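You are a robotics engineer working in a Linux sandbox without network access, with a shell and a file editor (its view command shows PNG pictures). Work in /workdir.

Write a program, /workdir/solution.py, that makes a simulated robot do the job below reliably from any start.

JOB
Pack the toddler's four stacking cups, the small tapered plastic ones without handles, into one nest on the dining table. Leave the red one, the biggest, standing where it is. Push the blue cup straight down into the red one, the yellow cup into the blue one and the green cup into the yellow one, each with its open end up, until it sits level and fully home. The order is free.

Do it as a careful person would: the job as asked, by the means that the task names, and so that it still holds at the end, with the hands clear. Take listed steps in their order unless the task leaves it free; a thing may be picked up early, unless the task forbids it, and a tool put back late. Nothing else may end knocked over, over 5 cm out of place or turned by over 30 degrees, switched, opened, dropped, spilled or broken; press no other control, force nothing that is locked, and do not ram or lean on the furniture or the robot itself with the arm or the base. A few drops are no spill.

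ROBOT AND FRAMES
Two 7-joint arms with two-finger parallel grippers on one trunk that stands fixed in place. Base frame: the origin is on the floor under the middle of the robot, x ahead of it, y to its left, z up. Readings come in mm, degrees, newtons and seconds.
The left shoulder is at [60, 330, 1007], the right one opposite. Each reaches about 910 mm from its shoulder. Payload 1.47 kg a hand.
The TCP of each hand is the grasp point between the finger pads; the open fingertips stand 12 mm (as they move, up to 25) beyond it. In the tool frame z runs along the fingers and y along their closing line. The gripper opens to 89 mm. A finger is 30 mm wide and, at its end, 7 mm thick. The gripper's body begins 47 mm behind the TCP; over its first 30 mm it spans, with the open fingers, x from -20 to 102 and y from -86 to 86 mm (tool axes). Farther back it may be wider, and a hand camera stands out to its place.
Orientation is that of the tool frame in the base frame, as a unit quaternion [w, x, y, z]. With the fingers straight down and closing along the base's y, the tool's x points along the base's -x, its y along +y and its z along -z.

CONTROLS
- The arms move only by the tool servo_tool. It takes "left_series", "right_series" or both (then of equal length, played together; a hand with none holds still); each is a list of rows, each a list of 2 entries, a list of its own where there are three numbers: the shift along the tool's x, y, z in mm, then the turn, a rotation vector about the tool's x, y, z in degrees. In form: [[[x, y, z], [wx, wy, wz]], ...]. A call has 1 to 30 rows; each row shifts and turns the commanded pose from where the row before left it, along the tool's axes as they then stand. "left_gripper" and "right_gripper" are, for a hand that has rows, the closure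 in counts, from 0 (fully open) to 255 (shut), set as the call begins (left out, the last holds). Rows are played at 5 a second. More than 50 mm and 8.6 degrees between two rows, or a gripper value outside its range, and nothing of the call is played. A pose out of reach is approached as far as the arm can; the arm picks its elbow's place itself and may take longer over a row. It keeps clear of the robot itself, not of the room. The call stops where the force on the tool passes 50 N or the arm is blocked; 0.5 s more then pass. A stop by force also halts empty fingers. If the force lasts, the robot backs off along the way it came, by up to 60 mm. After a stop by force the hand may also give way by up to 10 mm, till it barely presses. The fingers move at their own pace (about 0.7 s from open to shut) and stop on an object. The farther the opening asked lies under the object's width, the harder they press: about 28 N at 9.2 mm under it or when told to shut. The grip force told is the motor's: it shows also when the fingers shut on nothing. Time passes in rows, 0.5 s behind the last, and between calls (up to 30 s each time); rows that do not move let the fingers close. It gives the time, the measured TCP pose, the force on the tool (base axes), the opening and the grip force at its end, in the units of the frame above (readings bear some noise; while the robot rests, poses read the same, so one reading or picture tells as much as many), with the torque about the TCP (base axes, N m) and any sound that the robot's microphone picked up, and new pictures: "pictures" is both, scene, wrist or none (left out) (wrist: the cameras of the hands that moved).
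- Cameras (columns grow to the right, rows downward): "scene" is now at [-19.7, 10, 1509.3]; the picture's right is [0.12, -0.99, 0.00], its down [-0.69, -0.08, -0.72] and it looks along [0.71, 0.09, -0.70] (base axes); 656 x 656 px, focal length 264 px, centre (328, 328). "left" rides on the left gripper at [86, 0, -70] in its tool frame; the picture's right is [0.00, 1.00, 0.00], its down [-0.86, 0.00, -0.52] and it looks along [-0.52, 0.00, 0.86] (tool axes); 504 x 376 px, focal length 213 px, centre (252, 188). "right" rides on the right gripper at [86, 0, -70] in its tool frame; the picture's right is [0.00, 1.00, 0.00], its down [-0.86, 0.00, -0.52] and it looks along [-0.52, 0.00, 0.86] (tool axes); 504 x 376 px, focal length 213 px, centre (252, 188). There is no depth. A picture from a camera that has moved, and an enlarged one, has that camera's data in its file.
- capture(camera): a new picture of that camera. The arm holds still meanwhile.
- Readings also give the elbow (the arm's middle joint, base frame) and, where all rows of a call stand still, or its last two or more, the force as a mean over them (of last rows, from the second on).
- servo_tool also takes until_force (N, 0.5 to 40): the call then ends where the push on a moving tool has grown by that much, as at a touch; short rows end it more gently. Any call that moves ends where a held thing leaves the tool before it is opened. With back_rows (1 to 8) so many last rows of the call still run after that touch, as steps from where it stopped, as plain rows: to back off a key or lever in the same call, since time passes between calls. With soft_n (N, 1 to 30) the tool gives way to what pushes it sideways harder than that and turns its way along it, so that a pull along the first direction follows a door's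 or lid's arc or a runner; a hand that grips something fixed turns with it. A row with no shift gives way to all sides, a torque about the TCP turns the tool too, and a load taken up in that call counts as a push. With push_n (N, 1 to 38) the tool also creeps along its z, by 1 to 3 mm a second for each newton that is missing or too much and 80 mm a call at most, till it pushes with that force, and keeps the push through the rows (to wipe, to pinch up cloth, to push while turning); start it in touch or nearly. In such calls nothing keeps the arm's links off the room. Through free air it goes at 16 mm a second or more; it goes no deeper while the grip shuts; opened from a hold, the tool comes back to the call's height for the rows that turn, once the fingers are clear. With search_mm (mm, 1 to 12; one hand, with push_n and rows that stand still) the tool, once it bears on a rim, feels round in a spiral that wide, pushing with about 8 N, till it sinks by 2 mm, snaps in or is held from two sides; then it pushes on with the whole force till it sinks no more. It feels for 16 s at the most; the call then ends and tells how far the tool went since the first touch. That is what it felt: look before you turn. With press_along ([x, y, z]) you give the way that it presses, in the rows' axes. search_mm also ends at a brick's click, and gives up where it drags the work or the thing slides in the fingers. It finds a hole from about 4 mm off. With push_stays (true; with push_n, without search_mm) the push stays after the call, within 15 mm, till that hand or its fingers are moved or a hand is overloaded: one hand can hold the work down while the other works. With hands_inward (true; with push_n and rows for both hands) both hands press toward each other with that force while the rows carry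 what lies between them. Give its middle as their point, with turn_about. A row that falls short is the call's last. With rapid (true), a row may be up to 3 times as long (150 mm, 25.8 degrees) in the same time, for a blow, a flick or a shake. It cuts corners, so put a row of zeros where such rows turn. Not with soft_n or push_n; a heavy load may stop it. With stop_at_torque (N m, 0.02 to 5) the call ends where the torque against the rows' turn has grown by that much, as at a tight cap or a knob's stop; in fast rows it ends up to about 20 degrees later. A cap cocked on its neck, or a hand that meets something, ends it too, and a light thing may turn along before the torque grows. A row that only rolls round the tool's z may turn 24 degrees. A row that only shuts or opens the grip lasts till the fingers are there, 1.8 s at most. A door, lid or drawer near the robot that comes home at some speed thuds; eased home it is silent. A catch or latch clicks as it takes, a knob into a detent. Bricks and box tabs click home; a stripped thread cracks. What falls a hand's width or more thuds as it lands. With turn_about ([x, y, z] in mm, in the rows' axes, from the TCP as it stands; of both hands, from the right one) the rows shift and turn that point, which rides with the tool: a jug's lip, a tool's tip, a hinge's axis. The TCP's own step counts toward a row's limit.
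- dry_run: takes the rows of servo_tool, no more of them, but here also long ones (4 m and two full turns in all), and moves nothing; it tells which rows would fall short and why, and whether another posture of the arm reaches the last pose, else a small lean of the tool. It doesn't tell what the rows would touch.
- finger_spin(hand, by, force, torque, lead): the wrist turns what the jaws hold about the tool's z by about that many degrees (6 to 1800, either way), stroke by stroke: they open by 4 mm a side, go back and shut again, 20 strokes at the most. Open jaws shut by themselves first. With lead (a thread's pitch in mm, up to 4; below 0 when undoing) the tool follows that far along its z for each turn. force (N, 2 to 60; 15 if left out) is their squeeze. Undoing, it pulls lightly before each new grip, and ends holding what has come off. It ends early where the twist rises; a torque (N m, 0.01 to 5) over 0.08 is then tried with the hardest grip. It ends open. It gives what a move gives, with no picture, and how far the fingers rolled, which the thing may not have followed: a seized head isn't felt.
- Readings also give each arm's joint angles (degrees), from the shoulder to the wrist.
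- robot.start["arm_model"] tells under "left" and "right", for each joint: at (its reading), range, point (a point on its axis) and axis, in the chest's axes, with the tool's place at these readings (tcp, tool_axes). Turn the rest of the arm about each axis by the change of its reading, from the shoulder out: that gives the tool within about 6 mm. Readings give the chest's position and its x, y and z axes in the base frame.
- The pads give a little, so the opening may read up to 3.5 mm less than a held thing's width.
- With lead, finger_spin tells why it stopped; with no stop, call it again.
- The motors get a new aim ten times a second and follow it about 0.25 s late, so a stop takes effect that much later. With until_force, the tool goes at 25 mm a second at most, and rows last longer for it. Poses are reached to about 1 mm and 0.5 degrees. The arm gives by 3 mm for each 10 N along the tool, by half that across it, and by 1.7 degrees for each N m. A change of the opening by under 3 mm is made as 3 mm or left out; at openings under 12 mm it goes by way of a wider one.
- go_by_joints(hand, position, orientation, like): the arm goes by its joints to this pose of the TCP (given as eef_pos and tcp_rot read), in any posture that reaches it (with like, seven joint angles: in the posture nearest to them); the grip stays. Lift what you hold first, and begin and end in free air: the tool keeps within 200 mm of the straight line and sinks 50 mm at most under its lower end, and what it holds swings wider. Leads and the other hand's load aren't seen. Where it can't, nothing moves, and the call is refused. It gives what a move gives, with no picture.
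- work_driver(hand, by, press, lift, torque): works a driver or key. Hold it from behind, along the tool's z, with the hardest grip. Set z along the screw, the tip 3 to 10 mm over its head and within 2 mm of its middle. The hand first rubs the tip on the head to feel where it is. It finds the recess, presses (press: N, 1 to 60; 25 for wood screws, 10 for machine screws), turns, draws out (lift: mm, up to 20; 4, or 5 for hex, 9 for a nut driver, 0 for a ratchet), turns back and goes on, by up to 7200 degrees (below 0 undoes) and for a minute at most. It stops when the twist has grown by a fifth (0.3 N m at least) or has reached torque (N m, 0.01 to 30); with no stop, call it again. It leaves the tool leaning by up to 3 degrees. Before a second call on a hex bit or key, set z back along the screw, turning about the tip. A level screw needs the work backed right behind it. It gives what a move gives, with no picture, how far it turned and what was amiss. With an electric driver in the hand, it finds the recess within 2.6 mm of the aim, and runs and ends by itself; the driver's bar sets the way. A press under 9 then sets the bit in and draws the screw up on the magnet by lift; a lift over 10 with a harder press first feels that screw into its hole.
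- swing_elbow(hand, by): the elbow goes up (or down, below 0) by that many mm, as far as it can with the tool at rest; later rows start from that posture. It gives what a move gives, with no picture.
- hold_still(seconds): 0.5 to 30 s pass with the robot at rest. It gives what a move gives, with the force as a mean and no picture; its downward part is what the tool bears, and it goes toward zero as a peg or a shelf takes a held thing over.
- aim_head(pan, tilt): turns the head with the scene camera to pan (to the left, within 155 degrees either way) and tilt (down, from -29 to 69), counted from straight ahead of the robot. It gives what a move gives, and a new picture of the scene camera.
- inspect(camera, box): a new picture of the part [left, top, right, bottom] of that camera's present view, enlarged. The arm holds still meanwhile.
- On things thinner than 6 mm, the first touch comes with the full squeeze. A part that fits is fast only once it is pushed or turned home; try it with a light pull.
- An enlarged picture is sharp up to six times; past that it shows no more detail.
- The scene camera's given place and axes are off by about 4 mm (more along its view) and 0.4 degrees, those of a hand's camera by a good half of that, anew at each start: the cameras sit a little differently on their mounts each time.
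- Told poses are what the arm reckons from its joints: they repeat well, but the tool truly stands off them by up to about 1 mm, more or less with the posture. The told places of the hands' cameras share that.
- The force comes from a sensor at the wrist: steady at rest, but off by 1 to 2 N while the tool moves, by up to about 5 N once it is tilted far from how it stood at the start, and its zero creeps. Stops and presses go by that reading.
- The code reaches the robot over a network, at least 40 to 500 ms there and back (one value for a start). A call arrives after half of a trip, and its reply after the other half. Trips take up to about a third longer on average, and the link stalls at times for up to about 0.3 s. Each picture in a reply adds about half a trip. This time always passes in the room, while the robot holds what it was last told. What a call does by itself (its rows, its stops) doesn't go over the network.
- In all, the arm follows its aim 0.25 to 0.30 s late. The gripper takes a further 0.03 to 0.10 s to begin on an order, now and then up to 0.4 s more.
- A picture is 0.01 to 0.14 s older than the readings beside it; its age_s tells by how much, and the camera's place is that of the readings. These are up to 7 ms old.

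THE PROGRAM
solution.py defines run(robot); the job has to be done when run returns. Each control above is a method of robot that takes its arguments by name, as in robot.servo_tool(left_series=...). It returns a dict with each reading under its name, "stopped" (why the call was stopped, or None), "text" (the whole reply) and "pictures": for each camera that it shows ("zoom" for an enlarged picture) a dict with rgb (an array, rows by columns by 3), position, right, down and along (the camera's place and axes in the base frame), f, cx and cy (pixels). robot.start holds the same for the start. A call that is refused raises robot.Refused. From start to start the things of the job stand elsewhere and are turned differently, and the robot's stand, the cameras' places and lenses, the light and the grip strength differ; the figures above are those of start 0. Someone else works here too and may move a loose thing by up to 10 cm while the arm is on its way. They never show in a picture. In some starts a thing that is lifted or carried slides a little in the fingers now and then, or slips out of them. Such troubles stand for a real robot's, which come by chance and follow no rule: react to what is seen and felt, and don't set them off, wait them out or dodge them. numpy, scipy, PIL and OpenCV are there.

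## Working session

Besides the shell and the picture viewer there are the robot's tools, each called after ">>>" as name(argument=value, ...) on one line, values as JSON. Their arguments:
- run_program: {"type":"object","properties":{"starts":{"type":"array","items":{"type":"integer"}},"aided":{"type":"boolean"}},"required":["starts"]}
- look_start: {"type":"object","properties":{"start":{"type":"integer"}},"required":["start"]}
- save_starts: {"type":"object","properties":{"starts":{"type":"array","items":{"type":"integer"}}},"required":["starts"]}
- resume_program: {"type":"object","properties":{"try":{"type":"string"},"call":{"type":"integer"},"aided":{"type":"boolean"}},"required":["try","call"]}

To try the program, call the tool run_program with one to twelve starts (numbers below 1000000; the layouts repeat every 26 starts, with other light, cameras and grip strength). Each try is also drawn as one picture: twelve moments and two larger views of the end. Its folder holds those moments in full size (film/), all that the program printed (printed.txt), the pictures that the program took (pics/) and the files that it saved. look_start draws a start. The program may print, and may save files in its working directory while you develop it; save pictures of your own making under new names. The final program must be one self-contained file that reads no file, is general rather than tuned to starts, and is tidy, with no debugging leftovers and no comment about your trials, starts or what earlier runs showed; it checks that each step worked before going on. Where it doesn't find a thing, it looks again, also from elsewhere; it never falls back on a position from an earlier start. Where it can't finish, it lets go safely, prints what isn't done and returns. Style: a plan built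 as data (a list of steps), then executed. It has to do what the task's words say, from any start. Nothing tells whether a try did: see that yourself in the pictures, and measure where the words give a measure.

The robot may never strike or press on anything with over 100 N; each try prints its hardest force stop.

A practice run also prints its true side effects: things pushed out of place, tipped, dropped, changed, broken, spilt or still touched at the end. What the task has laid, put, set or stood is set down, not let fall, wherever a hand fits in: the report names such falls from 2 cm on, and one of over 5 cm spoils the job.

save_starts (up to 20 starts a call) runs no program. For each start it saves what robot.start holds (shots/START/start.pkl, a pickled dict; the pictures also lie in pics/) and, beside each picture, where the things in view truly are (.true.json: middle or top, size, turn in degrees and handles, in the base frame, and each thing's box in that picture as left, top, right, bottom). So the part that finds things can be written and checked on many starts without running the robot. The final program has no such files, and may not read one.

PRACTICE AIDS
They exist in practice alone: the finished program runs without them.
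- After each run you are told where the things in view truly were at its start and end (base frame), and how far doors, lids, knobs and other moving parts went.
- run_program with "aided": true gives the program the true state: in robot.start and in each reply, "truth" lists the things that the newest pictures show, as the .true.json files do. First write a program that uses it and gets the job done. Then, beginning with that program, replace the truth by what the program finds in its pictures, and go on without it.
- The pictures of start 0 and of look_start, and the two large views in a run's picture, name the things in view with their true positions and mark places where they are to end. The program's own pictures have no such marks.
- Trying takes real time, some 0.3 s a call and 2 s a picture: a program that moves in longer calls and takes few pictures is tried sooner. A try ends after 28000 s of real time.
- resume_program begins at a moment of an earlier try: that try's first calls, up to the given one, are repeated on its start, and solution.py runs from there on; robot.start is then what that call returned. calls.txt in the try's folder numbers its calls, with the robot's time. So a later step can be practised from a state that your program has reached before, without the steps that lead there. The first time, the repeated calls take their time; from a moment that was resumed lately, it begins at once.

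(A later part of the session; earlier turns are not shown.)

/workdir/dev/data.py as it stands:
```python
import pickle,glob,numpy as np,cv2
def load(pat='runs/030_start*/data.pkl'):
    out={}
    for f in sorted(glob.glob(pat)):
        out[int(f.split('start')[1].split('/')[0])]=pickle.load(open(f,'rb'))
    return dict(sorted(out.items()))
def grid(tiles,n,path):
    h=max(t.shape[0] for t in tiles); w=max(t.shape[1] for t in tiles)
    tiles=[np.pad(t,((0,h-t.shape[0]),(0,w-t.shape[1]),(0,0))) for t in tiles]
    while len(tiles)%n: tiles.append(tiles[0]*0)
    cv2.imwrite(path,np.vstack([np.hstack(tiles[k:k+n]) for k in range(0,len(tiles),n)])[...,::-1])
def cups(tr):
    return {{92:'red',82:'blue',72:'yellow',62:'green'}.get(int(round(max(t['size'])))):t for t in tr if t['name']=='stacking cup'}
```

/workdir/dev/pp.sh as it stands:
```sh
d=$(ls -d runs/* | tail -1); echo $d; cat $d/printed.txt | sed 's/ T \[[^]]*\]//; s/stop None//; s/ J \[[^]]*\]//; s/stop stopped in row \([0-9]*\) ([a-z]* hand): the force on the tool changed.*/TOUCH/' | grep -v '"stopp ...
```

View /workdir/start0/pics/000_scene.png

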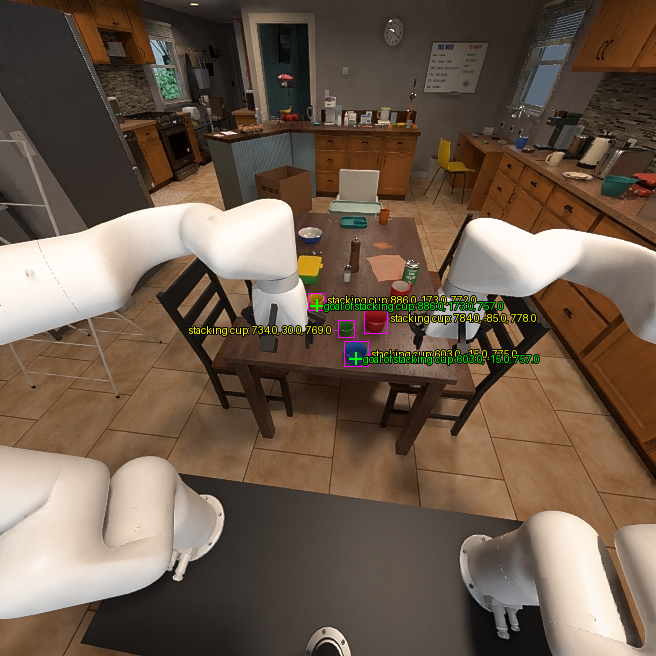

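```bash
cd /workdir && ls runs/010_start9 runs/029_start9; cat runs/010_start9/printed.txt | sed 's/ T \[[^]]*\]//; s/stop None//; s/ J \[[^]]*\]//' | cut -c1-200 | grep -v "^     \[" | head -120; cat dev/e6.py
```

```text
runs/010_start9:
calls.txt
film
film.png
pics
printed.txt
solution.py

runs/029_start9:
calls.txt
film
film.png
pics
printed.txt
solution.py
tilt 23
left t 3.6 aim [763.7 -39.9 925.8] at [763.4, -39.7, 926.0] F [-0.2, 0.1, 0.4] w 88.8 gf 0.0 
left t 4.9 aim [763.7 -39.9 845.8] at [763.1, -40.3, 845.9] F [0.5, 0.1, 0.2] w 88.8 gf 0.0 
left t 5.9 aim [763.7 -39.9 845.8] at [763.3, -40.1, 846.1] F [0.0, 0.3, 0.3] w 88.8 gf 0.2 
left t 6.9 aim [763.7 -39.9 835.8] at [763.8, -40.4, 835.8] F [-0.2, 0.1, 0.4] w 88.8 gf 0.0 
left t 8.8 aim [763.7 -39.9 805.8] at [763.4, -39.6, 805.5] F [-0.1, 0.1, 0.4] w 88.8 gf 0.0 
left t 10.7 aim [763.7 -39.9 805.8] at [763.5, -39.7, 806.3] F [-0.2, 0.1, 0.5] w 80.7 gf 27.5 
left t 12.7 aim [763.7 -39.9 895.8] at [763.8, -39.5, 894.4] F [0.1, 0.1, 0.1] w 80.7 gf 27.3 
left t 15.8 aim [617.8 154.4 891.8] at [618.6, 154.6, 891.5] F [0.3, 0.3, 0.0] w 80.7 gf 27.5 
left t 17.3 aim [617.8 154.4 841.8] at [617.8, 154.1, 842.0] F [0.6, 0.6, 0.5] w 80.7 gf 27.4 
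left t 19.4 aim [617.8 154.4 811.8] at [618.7, 154.2, 825.8] F [0.3, 0.2, 0.6] w 80.7 gf 27.3 stop stopped in row 7 (left hand): the force on the tool changed by as much as was asked; the commanded po
left t 21.3 aim [618.7 154.2 826.8] at [618.5, 154.2, 826.7] F [0.1, 0.3, 0.3] w 88.4 gf 0.1 
left t 22.4 aim [618.7 154.2 895.8] at [618.1, 154.1, 895.1] F [0.2, 0.2, 0.2] w 88.4 gf 0.0 
left t 24.7 aim [617.  155.  876.8] at [615.7, 155.5, 876.1] F [0.0, 0.2, 0.0] w 39.6 gf 0.2 
blue rel 75.0 mod 7.5 h 13.0 [617.0, 155.0, 788.0] [763.0, 813.0] tilt 0 outer [616.0, 155.0, 778.0] -82.0
blue rel 79.0 mod 11.5 h 9.0 [615.0, 156.0, 784.0] [759.0, 808.0] tilt 0 outer [615.0, 156.0, 778.0] -81.0
blue rel 80.0 mod 12.5 h 9.0 [613.0, 156.0, 784.0] [759.0, 808.0] tilt 0 outer [613.0, 156.0, 778.0] -82.0
blue rel 80.0 mod 12.5 h 9.0 [611.0, 157.0, 784.0] [759.0, 808.0] tilt 0 outer [611.0, 157.0, 778.0] -82.0
blue rel 80.0 mod 12.5 h 9.0 [608.0, 158.0, 784.0] [759.0, 808.0] tilt 0 outer [608.0, 158.0, 778.0] -85.0
blue rel 80.0 mod 12.5 h 9.0 [605.0, 159.0, 784.0] [759.0, 808.0] tilt 0 outer [605.0, 159.0, 778.0] -88.0
blue rel 80.0 mod 12.5 h 9.0 [602.0, 160.0, 784.0] [759.0, 808.0] tilt 0 outer [602.0, 160.0, 778.0] -91.0
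blue rel 80.0 mod 12.5 h 9.0 [600.0, 161.0, 784.0] [759.0, 808.0] tilt 0 outer [600.0, 161.0, 778.0] -94.0
blue rel 80.0 mod 12.5 h 9.0 [597.0, 161.0, 784.0] [759.0, 808.0] tilt 0 outer [597.0, 161.0, 778.0] -95.0
blue rel 80.0 mod 12.5 h 9.0 [593.0, 162.0, 784.0] [759.0, 808.0] tilt 0 outer [593.0, 162.0, 778.0] -96.0
blue rel 80.0 mod 12.5 h 9.0 [589.0, 163.0, 784.0] [759.0, 808.0] tilt 0 outer [589.0, 163.0, 778.0] -98.0
blue rel 80.0 mod 12.5 h 9.0 [587.0, 164.0, 784.0] [759.0, 808.0] tilt 0 outer [587.0, 164.0, 778.0] -98.0
blue rel 80.0 mod 12.5 h 9.0 [585.0, 165.0, 784.0] [759.0, 808.0] tilt 0 outer [585.0, 165.0, 778.0] -99.0
blue rel 80.0 mod 12.5 h 9.0 [583.0, 165.0, 784.0] [759.0, 808.0] tilt 0 outer [583.0, 165.0, 778.0] -99.0
blue rel 79.0 mod 11.5 h 9.0 [581.0, 166.0, 784.0] [759.0, 808.0] tilt 0 outer [581.0, 166.0, 778.0] -98.0
blue rel 80.0 mod 12.5 h 9.0 [579.0, 167.0, 784.0] [759.0, 808.0] tilt 0 outer [579.0, 167.0, 778.0] -99.0
left t 132.2 aim [579.  167.  918.8] at [577.4, 168.2, 918.5] F [-0.1, 0.3, 0.0] w 40.3 gf 0.1 
tilt 10
left t 134.9 aim [764.6 225.6 922.4] at [763.5, 224.7, 921.8] F [0.2, 0.2, 0.1] w 40.3 gf 0.1 
left t 136.8 aim [764.6 225.6 842.4] at [764.8, 226.5, 841.4] F [0.0, 0.2, 0.2] w 88.8 gf 0.1 
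left t 137.8 aim [764.6 225.6 842.4] at [764.8, 226.3, 841.5] F [0.1, 0.2, 0.2] w 88.8 gf 0.0 
left t 138.8 aim [764.6 225.6 832.4] at [764.3, 225.9, 831.9] F [0.1, 0.3, 0.3] w 88.8 gf 0.1 
left t 140.8 aim [764.6 225.6 802.4] at [765.0, 225.9, 801.9] F [0.0, 0.2, 0.1] w 88.8 gf 0.0 
left t 142.9 aim [764.6 225.6 802.4] at [764.9, 225.9, 802.0] F [0.1, 0.2, 0.2] w 68.8 gf 17.0 
left t 144.4 aim [764.6 225.6 892.4] at [764.5, 225.8, 892.1] F [-0.1, 0.2, 0.0] w 68.8 gf 17.5 
left t 146.3 aim [577.5 167.2 896.4] at [577.5, 167.4, 896.1] F [0.3, -0.1, -0.2] w 66.2 gf 15.9 
left t 148.6 aim [577.5 167.2 846.4] at [577.9, 167.7, 846.6] F [0.2, 0.2, -0.2] w 66.2 gf 15.9 
left t 150.7 aim [577.5 167.2 816.4] at [578.5, 167.5, 830.4] F [-0.1, 0.2, 0.6] w 66.2 gf 15.9 stop stopped in row 7 (left hand): the force on the tool changed by as much as was asked; the commanded 
left t 152.4 aim [578.5 167.5 831.4] at [578.3, 167.3, 831.6] F [0.1, 0.1, 0.2] w 78.4 gf 0.0 
left t 153.5 aim [578.5 167.5 900.4] at [577.5, 167.5, 899.8] F [-0.1, 0.3, -0.3] w 78.4 gf 0.1 
left t 154.9 aim [575.  168.  879.8] at [574.5, 167.9, 879.9] F [0.2, 0.3, 0.1] w 30.0 gf 0.1 
yellow rel 251.0 mod 3.5 h 12.0 [575.0, 168.0, 793.0] [771.0, 816.0] tilt 0 outer [575.0, 168.0, 784.0] -20.0
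yellow rel 254.0 mod 6.5 h 11.0 [575.0, 168.0, 792.0] [770.0, 814.0] tilt 0 outer [575.0, 168.0, 784.0] -20.0
yellow rel 260.0 mod 12.5 h 6.0 [575.0, 168.0, 787.0] [765.0, 809.0] tilt 0 outer [575.0, 168.0, 784.0] -21.0
yellow rel 260.0 mod 12.5 h 6.0 [574.0, 168.0, 787.0] [765.0, 809.0] tilt 0 outer [574.0, 168.0, 784.0] -22.0
yellow rel 260.0 mod 12.5 h 6.0 [573.0, 168.0, 787.0] [765.0, 809.0] tilt 0 outer [573.0, 168.0, 784.0] -24.0
yellow rel 260.0 mod 12.5 h 6.0 [573.0, 167.0, 787.0] [765.0, 809.0] tilt 0 outer [573.0, 167.0, 784.0] -25.0
yellow rel 260.0 mod 12.5 h 6.0 [573.0, 166.0, 787.0] [765.0, 809.0] tilt 0 outer [573.0, 166.0, 784.0] -26.0
yellow rel 260.0 mod 12.5 h 6.0 [573.0, 165.0, 787.0] [765.0, 809.0] tilt 0 outer [573.0, 165.0, 784.0] -26.0
yellow rel 260.0 mod 12.5 h 6.0 [573.0, 165.0, 787.0] [765.0, 809.0] tilt 0 outer [573.0, 165.0, 784.0] -27.0
yellow rel 260.0 mod 12.5 h 6.0 [573.0, 165.0, 787.0] [765.0, 809.0] tilt 0 outer [573.0, 165.0, 784.0] -28.0
yellow rel 260.0 mod 12.5 h 6.0 [573.0, 165.0, 787.0] [765.0, 809.0] tilt 0 outer [573.0, 165.0, 784.0] -29.0
yellow rel 260.0 mod 12.5 h 6.0 [573.0, 164.0, 787.0] [765.0, 809.0] tilt 0 outer [573.0, 164.0, 784.0] -29.0
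yellow rel 260.0 mod 12.5 h 6.0 [572.0, 164.0, 787.0] [765.0, 809.0] tilt 0 outer [572.0, 164.0, 784.0] -30.0
yellow rel 260.0 mod 12.5 h 6.0 [572.0, 163.0, 787.0] [765.0, 809.0] tilt 0 outer [572.0, 163.0, 784.0] -30.0
yellow rel 260.0 mod 12.5 h 6.0 [572.0, 162.0, 787.0] [765.0, 809.0] tilt 0 outer [572.0, 162.0, 784.0] -30.0
yellow rel 260.0 mod 12.5 h 6.0 [572.0, 161.0, 787.0] [765.0, 809.0] tilt 0 outer [572.0, 161.0, 784.0] -30.0
left t 260.0 aim [572.  161.  922.8] at [570.8, 160.7, 922.4] F [-0.1, -0.1, 0.1] w 30.0 gf 0.1 
tilt 10
left t 261.5 aim [553.7 -23.2 918.9] at [552.6, -24.8, 918.7] F [-0.2, -0.7, 0.3] w 30.0 gf 0.0 
left t 262.6 aim [553.7 -23.2 838.9] at [553.7, -23.5, 838.8] F [-0.1, 0.2, 0.1] w 88.4 gf 0.0 
left t 263.6 aim [553.7 -23.2 838.9] at [553.8, -23.3, 838.3] F [-0.2, 0.3, 0.2] w 88.4 gf 0.0 
left t 264.6 aim [553.7 -23.2 828.9] at [554.1, -23.6, 828.4] F [-0.2, 0.2, 0.2] w 88.4 gf 0.1 
left t 267.3 aim [553.7 -23.2 798.9] at [554.4, -23.9, 799.5] F [-0.1, -0.3, 0.3] w 88.4 gf 0.0 
left t 269.4 aim [553.7 -23.2 798.9] at [554.0, -23.6, 799.2] F [-0.1, 0.3, 0.4] w 59.9 gf 26.8 
left t 270.7 aim [553.7 -23.2 888.9] at [553.9, -22.8, 889.2] F [0.1, 0.7, -0.6] w 59.9 gf 27.5 
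left t 272.4 aim [573.  159.3 899.9] at [573.2, 158.9, 900.5] F [0.0, -0.6, 0.6] w 58.5 gf 22.2 
left t 273.9 aim [573.  159.3 849.9] at [573.1, 159.0, 849.9] F [0.0, 0.1, 0.0] w 58.5 gf 16.7 
left t 276.1 aim [573.  159.3 819.9] at [573.9, 158.7, 832.5] F [0.0, 0.2, 0.8] w 58.5 gf 17.1 stop stopped in row 8 (left hand): the force on the tool changed by as much as was asked; the commanded p
left t 277.8 aim [573.9 158.7 833.5] at [573.6, 158.7, 833.5] F [-0.1, 0.2, 0.2] w 68.1 gf 0.0 
left t 278.9 aim [573.9 158.7 902.5] at [573.3, 159.7, 903.3] F [-0.5, 0.7, 0.4] w 68.1 gf 0.1 
left t 280.8 aim [571.  160.  876.8] at [570.2, 160.6, 876.7] F [-0.2, 0.2, 0.0] w 20.4 gf 0.1 
green rel 43.0 mod 20.5 h 6.0 [571.0, 160.0, 792.0] [771.0, 813.0] tilt 3 outer [571.0, 161.0, 787.0] -130.0
green rel 48.0 mod 3.0 h 7.0 [572.0, 162.0, 791.0] [772.0, 811.0] tilt 2 outer [572.0, 162.0, 787.0] -130.0
green rel 51.0 mod 6.0 h 7.0 [572.0, 163.0, 791.0] [772.0, 810.0] tilt 0 outer [572.0, 163.0, 787.0] -130.0
green rel 56.0 mod 11.0 h 5.0 [572.0, 163.0, 788.0] [770.0, 807.0] tilt 0 outer [572.0, 163.0, 787.0] -131.0
green rel 55.0 mod 10.0 h 4.0 [572.0, 163.0, 788.0] [769.0, 807.0] tilt 0 outer [572.0, 163.0, 787.0] -131.0
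green rel 55.0 mod 10.0 h 4.0 [571.0, 164.0, 788.0] [769.0, 807.0] tilt 0 outer [571.0, 164.0, 786.0] -131.0
green rel 55.0 mod 10.0 h 4.0 [571.0, 165.0, 788.0] [769.0, 807.0] tilt 0 outer [571.0, 165.0, 787.0] -132.0
green rel 54.0 mod 9.0 h 4.0 [571.0, 166.0, 788.0] [769.0, 807.0] tilt 0 outer [571.0, 166.0, 787.0] -132.0
green rel 55.0 mod 10.0 h 4.0 [571.0, 167.0, 788.0] [769.0, 807.0] tilt 0 outer [571.0, 167.0, 787.0] -133.0
green rel 55.0 mod 10.0 h 4.0 [570.0, 168.0, 788.0] [769.0, 807.0] tilt 0 outer [570.0, 168.0, 787.0] -134.0
green rel 55.0 mod 10.0 h 4.0 [569.0, 169.0, 788.0] [769.0, 807.0] tilt 0 outer [569.0, 169.0, 787.0] -135.0
green rel 55.0 mod 10.0 h 4.0 [569.0, 169.0, 788.0] [769.0, 807.0] tilt 0 outer [569.0, 169.0, 787.0] -135.0
green rel 55.0 mod 10.0 h 4.0 [569.0, 169.0, 788.0] [769.0, 807.0] tilt 0 outer [569.0, 169.0, 787.0] -135.0
green rel 55.0 mod 10.0 h 4.0 [569.0, 169.0, 788.0] [769.0, 807.0] tilt 0 outer [569.0, 169.0, 787.0] -135.0
green rel 55.0 mod 10.0 h 4.0 [569.0, 169.0, 788.0] [769.0, 807.0] tilt 0 outer [569.0, 169.0, 787.0] -136.0
green rel 55.0 mod 10.0 h 4.0 [568.0, 169.0, 788.0] [769.0, 807.0] tilt 0 outer [568.0, 169.0, 787.0] -136.0
left t 390.4 aim [568.  169.  922.8] at [566.9, 170.4, 921.3] F [-0.7, 0.1, -0.4] w 20.4 gf 0.1 
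D={'red':92,'blue':82,'yellow':72,'green':62}
def nest(robot,b,h,T,k,o):
    c=np.array(T[k]['centre']); c[2]=T[k]['foot_top_z'][1]
    r=np.array(T[o]['centre']); r[2]=T[o]['foot_top_z'][1]
    off=np.array([-4,0,tipd(D[k])-10])
    tilt=pick_tilt(h,[c,c+[0,0,80],r,r+[0,0,80]],off); print('tilt',tilt)
    R=lean(head_to(h,c),tilt); p=c-R@off
    b.joints(h,p+[0,0,120],R)
    for i in range(2):
        b.move(h,p+[0,0,40],R,grip=0,pictures='wrist')
        T.update(truth(b.last)); c[:2]=T[k]['centre'][:2]; p=c-R@off
    b.move(h,p+[0,0,30],R,grip=0)
    b.move(h,p,R,step=10,until_force=6)
    b.move(h,p,R,grip=counts(D[k]-9),hold=4)
    b.move(h,p+[0,0,90],R)
    R=lean(head_to(h,r),tilt); p=r-R@off
    b.move(h,p+[0,0,80],R)
    b.move(h,p+[0,0,30],R,step=15)
    b.move(h,p+[0,0,0],R,step=3,until_force=3)
    p,_=b.pose(h)
    b.move(h,p+[0,0,1],R,grip=counts(D[k]+6),hold=4)
    b.move(h,p+[0,0,70],R)
def scan(robot,b,h,k,o,n=16,da=3):
    w=D[k]-17
    T=truth(robot.capture(camera=h))
    c=np.array(T[k]['centre']); c[2]=T[k]['foot_top_z'][1]
    hd=head_to(h,c); R=lean(hd,0)
    b.move(h,c+[0,0,tipd(40)+40],R,grip=counts(w-25))
    show=b.show; b.show=lambda *a:None
    for i in range(n):
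        print(k,'rel',(T[k]['yaw']-T[o]['yaw'])%360,'mod',(T[k]['yaw']-T[o]['yaw'])%22.5,'h',T[k]['foot_top_z'][0]-T[o]['foot_top_z'][0],T[k]['centre'],T[k]['foot_top_z'],'tilt',T[k]['tilt'],'outer',T[o]['centre'],T[o]['yaw'])
        c=np.array(T[k]['centre']); c[2]=T[k]['foot_top_z'][1]
        p=c+[0,0,tipd(40)-18]
        b.move(h,p,R,step=20)
        b.move(h,p,R,grip=counts(w),hold=2)
        q=p+[0,0,max(3,T[o]['foot_top_z'][0]+14-T[k]['foot_top_z'][0])]
        R2=lean(hd+np.radians(da),0)
        b.move(h,q,R,step=4)
        b.move(h,q,R2)
        b.move(h,q,R2,grip=counts(w-25),hold=2,pictures='wrist')
        T=truth(b.last)
    b.show=show
    b.move(h,q+[0,0,100],R)
def run(robot):
    b=B(robot); h='left'
    T=truth(robot.start)
    for k,o in (('blue','red'),('yellow','blue'),('green','yellow')):
        nest(robot,b,h,T,k,o)
        scan(robot,b,h,k,o)
        T.update(truth(robot.capture(camera=h)))
```

```bash
cd /workdir && cat runs/030_start*/printed.txt | head -100; python3 - <<'E'
import sys; sys.path.insert(0,'dev')
from data import *
D=load()
for s,d in D.items():
    T=cups(d[0]['truth'])
    print(s,{k:T[k]['centre'][:2] for k in ('red','blue','yellow','green')})
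print([ (t['name'],t['centre'],t['size']) for t in D[0][0]['truth']])
E
```

```text
[201, 269, 436, 397]
left red 36 [14.7, 68.2, 33.2, 48.8, -43.7, 35.2, 17.6] [-0.5 -0.4  0.7]
left blue 10 [-1.0, 42.3, 43.3, 90.5, -36.3, 50.7, 21.2] [-0.1 -0.8 -0.2]
left yellow 38 [-2.9, 69.7, 29.7, 48.2, -41.8, 30.8, 17.8] [ 0.  -0.7 -0.6]
left green 11 [7.0, 61.2, 35.4, 54.2, -34.8, 62.1, 13.7] [-0.6 -0.3  0.2]
right red 18 [8.2, 57.6, 20.6, 55.4, -21.5, 51.9, 9.1] [-0.   0.3  0.2]
right blue 10 [6.6, 34.0, 28.1, 96.3, -21.8, 44.7, 13.9] [-0.4  0.1 -0.1]
right green 17 [16.0, 60.0, 24.1, 54.6, -25.4, 52.1, 10.2] [ 0.1 -0.1  0.8]
[180, 260, 454, 409]
left red 19 [1.7, 61.3, 36.8, 55.0, -38.3, 54.0, 15.2] [-0.4 -0.4 -0.6]
left blue 14 [11.2, 60.3, 38.6, 56.6, -38.5, 59.5, 15.6] [-0.4 -0.2 -0.4]
left yellow 10 [-29.3, 29.2, 40.4, 109.0, -28.0, 40.9, 18.3] [-0.   0.4  0.8]
left green 10 [2.3, 45.1, 42.4, 87.6, -37.5, 51.1, 21.2] [-0.1 -0.7 -0. ]
right red 34 [18.1, 64.3, 22.0, 51.6, -29.5, 33.8, 13.1] [-0.5  0.5 -0.8]
right blue 10 [-3.0, 37.3, 28.3, 91.0, -22.7, 47.1, 13.5] [0.2 0.2 0.2]
right yellow 32 [32.4, 65.4, 26.8, 51.7, -34.5, 36.5, 14.8] [-0.7 -0.5  0.6]
right green 10 [1.6, 33.8, 31.3, 99.9, -24.8, 42.7, 15.6] [ 0.3 -0.5  0.6]
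[174, 258, 458, 412]
left red 10 [-101.1, -53.4, 113.4, 92.5, 57.4, 61.3, -31.7] [-0.2  0.4 -0.1]
left yellow 34 [-149.1, -76.9, 119.7, 47.7, 73.4, 46.4, -24.5] [-0.8  0.5 -0.2]
left green 10 [-140.4, -69.5, 115.2, 58.5, 63.1, 71.9, -23.3] [-0.1  0.8  0.1]
right red 10 [3.2, 38.1, 36.3, 92.0, -28.9, 48.9, 17.1] [ 0.8 -0.2  0.6]
right blue 38 [6.5, 67.7, 24.0, 49.1, -34.1, 29.6, 14.9] [ 0.6 -1.1 -0. ]
[207, 273, 430, 394]
left red 44 [15.8, 68.9, 13.0, 47.5, -21.7, 20.9, 10.6] [ 0.2 -0.5  0.3]
left blue 10 [-0.9, 22.4, 22.0, 112.0, -13.0, 37.5, 8.8] [-0.3 -0.5  0.4]
left yellow 10 [4.7, 46.0, 17.4, 74.3, -15.5, 52.0, 8.1] [-0.   0.2  0.4]
left green 23 [5.0, 61.6, 16.4, 52.4, -18.7, 44.9, 7.6] [0.  0.1 0.3]
right blue 10 [-107.0, -66.8, 114.9, 63.0, 61.8, 71.0, -24.0] [-0.5  0.6  0.8]
right yellow 29 [-120.8, -75.9, 117.3, 49.0, 72.1, 52.4, -23.0] [-0.6  2.4  0.9]
[173, 256, 460, 413]
left red 33 [8.9, 63.3, 20.4, 52.4, -26.7, 34.4, 11.7] [0.4 0.3 0.4]
left blue 18 [17.0, 58.4, 24.8, 56.2, -26.1, 51.6, 11.1] [ 0.2 -0.2 -0.3]
left yellow 10 [-14.6, 29.5, 24.6, 103.3, -18.0, 40.7, 11.7] [-0.1  0.2  0.2]
left green 14 [-4.8, 57.4, 19.0, 56.8, -19.6, 54.4, 8.1] [-0.2 -0.3  0.2]
right blue 10 [-129.7, -64.2, 123.7, 59.5, 53.5, 68.7, -20.9] [ 0.  -0.6  0.4]
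right yellow 37 [-115.7, -74.7, 130.4, 46.7, 64.3, 38.9, -23.3] [0.6 0.1 0.6]
[184, 262, 449, 407]
left red 38 [11.7, 68.6, 29.7, 48.3, -41.6, 31.8, 18.1] [ 0.4  0.2 -0.3]
left blue 11 [18.0, 60.5, 38.0, 54.9, -36.6, 63.1, 14.3] [-0.  -0.4 -0.6]
left yellow 32 [-6.1, 66.9, 30.6, 50.2, -39.3, 37.9, 16.2] [-0.7 -0.1  0.2]
left green 10 [-13.6, 35.6, 41.8, 102.2, -33.4, 44.1, 21.4] [-0.4 -0.2 -0.2]
right red 31 [6.6, 65.6, 32.1, 50.6, -39.7, 40.3, 16.1] [ 0.5 -0.1  0.1]
right blue 10 [-22.7, 34.1, 41.0, 101.6, -30.9, 44.9, 19.8] [ 0.5  0.3 -0.4]
right green 10 [13.4, 55.7, 40.7, 67.7, -38.5, 59.1, 17.6] [ 0.5 -0.1 -0.3]
[207, 272, 431, 394]
left red 10 [-36.6, 30.4, 53.1, 111.7, -35.5, 44.0, 23.6] [-0.3  0.7 -0.5]
left blue 52 [4.2, 77.7, 31.6, 40.7, -56.3, 17.2, 27.1] [ 0.1 -0.5 -0.1]
left yellow 53 [-3.9, 78.4, 29.8, 40.4, -56.3, 15.1, 27.8] [0.8 0.3 0.3]
left green 10 [-10.8, 58.2, 43.0, 64.5, -41.3, 60.9, 18.0] [ 0.4 -0.1 -0.7]
right red 21 [-111.3, -70.0, 121.9, 51.2, 61.1, 60.3, -20.6] [-0.2  0.1  0.2]
[207, 272, 430, 394]
left red 41 [15.1, 66.8, 15.8, 49.8, -24.6, 24.5, 11.8] [-0.1 -0.2 -0. ]
left blue 10 [6.1, 30.1, 25.5, 101.5, -18.4, 42.3, 11.7] [-0.6 -0.1 -0.4]
left yellow 10 [-5.6, 28.6, 20.9, 103.6, -15.1, 40.4, 9.7] [-0.2  0.1  0.4]
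left green 10 [-7.3, 12.4, 23.9, 128.1, -9.4, 31.0, 6.6] [-0.3 -0.3  0.3]
right red 40 [15.5, 66.6, 14.9, 49.3, -22.6, 26.0, 10.7] [-0.5  0.   0.1]
right blue 10 [15.9, 37.8, 23.7, 89.0, -19.2, 47.0, 11.4] [-0.6 -0.5 -0.7]
right yellow 23 [31.4, 61.2, 20.9, 53.3, -23.6, 45.7, 9.7] [-0.7 -0.  -0.2]
right green 10 [31.3, 51.0, 25.1, 68.8, -23.8, 54.6, 11.7] [-0.4  0.4  0.1]
[173, 256, 460, 412]
left red 22 [33.4, 61.6, -32.5, 54.0, 35.6, 50.0, -14.2] [-0.4 -0.  -0.9]
left blue 10 [55.3, 46.4, -34.1, 78.7, 30.2, 53.4, -16.0] [-0.6  0.7 -0.8]
left yellow 10 [46.7, 23.6, -51.5, 120.8, 30.2, 37.3, -21.2] [-0.3  0.5  0.1]
left green 10 [48.1, 35.7, -41.8, 101.9, 32.9, 44.3, -20.9] [-0.2  0.1  0.6]
right blue 10 [-102.4, -57.2, 114.3, 85.9, 59.0, 63.5, -30.6] [ 0.6 -0.1 -0.3]
right green 25 [-114.2, -73.6, 120.9, 50.3, 66.6, 55.0, -22.2] [ 0.4 -0.7  0.1]
[199, 269, 437, 399]
left red 31 [7.7, 65.8, 32.7, 50.6, -40.0, 40.2, 16.0] [0.5 0.1 0. ]
left blue 10 [3.9, 44.7, 43.8, 86.9, -37.5, 52.4, 21.0] [ 0.2 -0.1  0.4]
left yellow 10 [-8.5, 51.2, 37.5, 72.8, -34.4, 56.3, 16.7] [-0.1 -0.   0.6]
left green 31 [18.2, 68.0, 33.3, 49.6, -42.2, 39.5, 16.9] [0.1 0.8 0.8]
right red 34 [14.3, 63.5, 19.7, 52.7, -26.4, 33.0, 11.9] [-0.2 -0.2 -1. ]
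right blue 10 [0.5, 27.6, 29.6, 106.3, -20.0, 40.9, 13.2] [-0.2 -0.2 -0. ]
right yellow 32 [24.2, 64.9, 22.6, 51.4, -29.2, 35.5, 12.5] [0.6 0.2 1. ]
right green 10 [2.6, 52.7, 24.2, 65.4, -22.9, 56.0, 10.9] [-0.3 -0.5  0.1]
[208, 273, 429, 393]
left red 48 [-134.7, -81.3, 124.9, 40.2, 78.0, 30.1, -27.8] [0.4 0.6 0.6]
left blue 30 [-137.2, -74.8, 119.0, 49.5, 70.7, 51.3, -23.4] [ 0.5  0.1 -0.1]
left yellow 10 [-114.3, -56.8, 113.8, 89.0, 59.9, 62.4, -31.9] [-0.7  0.2 -0.1]
left green 10 [-86.4, -46.5, 107.9, 113.4, 58.6, 53.4, -37.4] [-0.2 -0.7 -0.1]
right red 34 [10.6, 63.6, 17.7, 52.1, -24.2, 32.8, 11.2] [ 0.4  0.1 -0.3]
right blue 35 [20.4, 65.1, 20.4, 51.5, -28.2, 31.5, 12.9] [ 0.5 -0.2 -0.9]
right yellow 15 [24.3, 57.4, 22.5, 57.4, -23.0, 53.7, 9.6] [ 1.  -0.9 -0.8]
right green 10 [13.5, 30.6, 28.4, 103.9, -21.4, 40.3, 14.2] [-0.   0.6 -0.6]
[183, 261, 451, 407]
left red 10 [-10.1, 50.3, 36.5, 71.7, -32.6, 57.7, 15.9] [ 0.  -0.5 -0.5]
left blue 30 [15.8, 66.0, 33.2, 50.7, -40.7, 41.5, 16.4] [ 0.2 -0.   0.6]
left yellow 34 [-6.8, 68.3, 30.9, 48.8, -40.1, 36.0, 16.1] [-0.5  0.   0.1]
left green 10 [16.0, 53.7, 40.7, 71.4, -37.9, 57.4, 18.2] [ 0.5 -0.7  0.7]
right red 39 [25.3, 68.2, 24.5, 47.8, -35.0, 29.7, 15.4] [-0.3  0.  -0.6]
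right blue 12 [4.3, 57.0, 28.0, 57.3, -27.0, 59.0, 11.1] [ 0.6 -0.2  0.9]
right green 10 [-10.9, 24.4, 33.7, 114.5, -22.4, 36.8, 15.4] [ 0.1  0.5 -0.1]
0 {'red': [784.0, -85.0], 'blue': [603.0, -15.0], 'yellow': [886.0, 173.0], 'green': [734.0, 30.0]}
1 {'red': [783.0, 71.0], 'blue': [703.0, -46.0], 'yellow': [635.0, 255.0], 'green': [601.0, -36.0]}
2 {'red': [820.0, -30.0], 'blue': [652.0, -106.0], 'yellow': [874.0, 214.0], 'green': [620.0, 100.0]}
3 {'red': [613.0, 217.0], 'blue': [894.0, 67.0], 'yellow': [924.0, 193.0], 'green': [755.0, 167.0]}
4 {'red': [841.0, -2.0], 'blue': [597.0, 41.0], 'yellow': [648.0, 195.0], 'green': [543.0, 187.0]}
5 {'red': [805.0, 95.0], 'blue': [640.0, -27.0], 'yellow': [590.0, 356.0], 'green': [652.0, 202.0]}
6 {'red': [812.0, 10.0], 'blue': [586.0, -60.0], 'yellow': [730.0, 144.0], 'green': [744.0, -121.0]}
7 {'red': [839.0, -54.0], 'blue': [829.0, 70.0], 'yellow': [665.0, 114.0], 'green': [530.0, 46.0]}
8 {'red': [738.0, 174.0], 'blue': [756.0, -91.0], 'yellow': [883.0, 225.0], 'green': [584.0, -131.0]}
10 {'red': [601.0, 9.0], 'blue': [859.0, -69.0], 'yellow': [880.0, 218.0], 'green': [770.0, 201.0]}
11 {'red': [855.0, 6.0], 'blue': [598.0, 137.0], 'yellow': [725.0, 132.0], 'green': [829.0, 150.0]}
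12 {'red': [837.0, 60.0], 'blue': [723.0, -49.0], 'yellow': [660.0, 254.0], 'green': [805.0, 264.0]}
[('stacking cup', [603.0, -15.0, 775.0], [82.0, 82.0, 50.0]), ('stacking cup', [784.0, -85.0, 778.0], [92.0, 92.0, 56.0]), ('stacking cup', [886.0, 173.0, 772.0], [72.0, 72.0, 44.0]), ('stacking cup', [734.0, 30.0, 769.0], [62.0, 62.0, 38.0])]
```

```bash
cd /workdir && python3 - <<'E'
import pickle,glob,numpy as np
for f in sorted(glob.glob('shots/*/start.pkl')):
    s=pickle.load(open(f,'rb'))
    print(f,s.get('chest position'),s['left_eef_pos'],s['right_eef_pos'],s['left_joint angles'],s['left_grip_width'])
print(list(s.keys()))
print([(j['range']) for j in s['arm_model']['left']['joints']] if 'joints' in s['arm_model']['left'] else s['arm_model']['left'])
E
cat runs/030_start0/calls.txt | head -8
```

```text
shots/0/start.pkl [0.0, 0.1, 1007.0] [362.7, 147.6, 1089.1] [418.8, -196.9, 1055.5] [61.4, -26.7, -23.2, 120.0, -10.2, 84.9, -138.6] 88.7
shots/1/start.pkl [-0.2, 0.1, 1007.0] [432.7, 249.9, 1107.1] [436.4, -155.0, 1064.5] [60.2, -24.5, -37.2, 112.0, -14.5, 87.9, -153.9] 88.9
shots/10/start.pkl [0.1, 0.2, 1007.0] [422.4, 189.0, 1060.0] [439.4, -145.9, 1042.4] [38.7, -18.3, -14.8, 119.6, -4.7, 78.1, -154.4] 88.9
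shots/11/start.pkl [0.2, -0.0, 1007.0] [378.4, 266.6, 1118.2] [456.5, -75.1, 1043.9] [83.9, -48.6, -41.9, 116.5, -30.9, 101.7, -133.7] 88.8
shots/12/start.pkl [0.1, 0.0, 1007.0] [413.6, 207.0, 1044.1] [484.6, -89.4, 1082.4] [72.6, -29.7, -42.5, 123.8, -20.0, 79.6, -142.3] 88.8
shots/2/start.pkl [-0.0, 0.1, 1007.3] [444.0, 259.7, 1035.7] [358.2, -157.0, 1088.0] [71.9, -29.5, -49.8, 122.1, -22.5, 78.8, -149.4] 88.8
shots/3/start.pkl [0.1, -0.0, 1006.8] [407.0, 220.3, 1063.4] [387.5, -55.5, 1070.4] [54.9, -26.7, -29.6, 122.9, -13.0, 80.9, -150.0] 88.8
shots/4/start.pkl [-0.0, 0.1, 1007.0] [394.5, 241.9, 1045.8] [467.3, -157.3, 1019.8] [81.1, -44.6, -46.9, 126.9, -30.9, 87.4, -134.6] 88.8
shots/5/start.pkl [-0.1, -0.2, 1007.0] [427.6, 320.1, 1052.9] [460.9, -35.4, 1119.3] [-56.8, -33.7, 44.6, 123.2, 23.1, 82.7, 159.4] 88.7
shots/6/start.pkl [-0.1, 0.0, 1007.2] [422.7, 187.7, 1076.8] [428.7, -173.9, 1063.5] [64.2, -22.0, -34.9, 116.3, -12.5, 82.2, -147.0] 88.9
shots/7/start.pkl [0.1, 0.0, 1007.0] [393.0, 244.7, 1114.0] [426.5, -181.8, 1022.3] [34.8, -26.4, -15.1, 117.0, -6.6, 88.6, -158.6] 88.8
shots/8/start.pkl [-0.1, -0.0, 1007.0] [357.5, 159.9, 1121.5] [439.2, -145.9, 1068.0] [52.5, -26.4, -16.6, 115.5, -7.4, 90.0, -142.4] 88.8
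shots/9/start.pkl [-0.1, 0.0, 1007.0] [409.8, 215.5, 1047.2] [383.3, -566.0, 1094.9] [77.6, -34.3, -45.6, 124.0, -24.1, 82.2, -139.2] 88.8
['stopped', 'text', 'time_s', 'left_eef_pos', 'left_tcp_rot', 'left_ft_force', 'left_torque', 'left_grip_width', 'left_grasp_force', 'left_joint angles', 'left_elbow', 'right_eef_pos', 'right_tcp_rot', 'right_ft_force', 'right_torque', 'right_grip_width', 'right_grasp_force', 'right_joint angles', 'right_elbow', 'chest position', 'chest axes', 'head pan, tilt', 'pictures', 'arm_model']
{'at': [77.56, -34.33, -45.56, 123.98, -24.06, 82.23, -139.17], 'range': [[-175.0, 175.0], [-116.0, 118.0], [-175.0, 175.0], [-3.0, 181.0], [-175.0, 175.0], [-95.0, 178.0], [-175.0, 175.0]], 'point': [[60.0, 330.0, 0.0], [60.0, 330.0, 0.0], [24.4, 491.4, 242.0], [67.5, 469.8, 262.7], [352.0, 265.3, 287.0], [352.0, 265.3, 287.0], [409.6, 215.6, 190.1]], 'axis': [[0.0, 0.0, -1.0], [0.9765, 0.2155, 0.0], [0.1215, -0.5507, -0.8258], [0.5567, 0.7266, -0.4026], [-0.7494, 0.6485, 0.134], [0.6545, 0.7561, 0.0014], [-0.0019, -0.0003, 1.0]], 'slides': [False, False, False, False, False, False, False], 'tcp': [409.9, 215.6, 40.3], 'tool_axes': [[-1.0, 0.0009, -0.0019], [0.0009, 1.0, 0.0003], [0.0019, 0.0003, -1.0]]}
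1 3.0 s go_by_joints
2 6.2 s go_by_joints
3 7.6 s aim_head
4 8.3 s inspect
5 13.3 s servo_tool
6 15.7 s servo_tool
7 17.3 s servo_tool
8 19.0 s servo_tool
```

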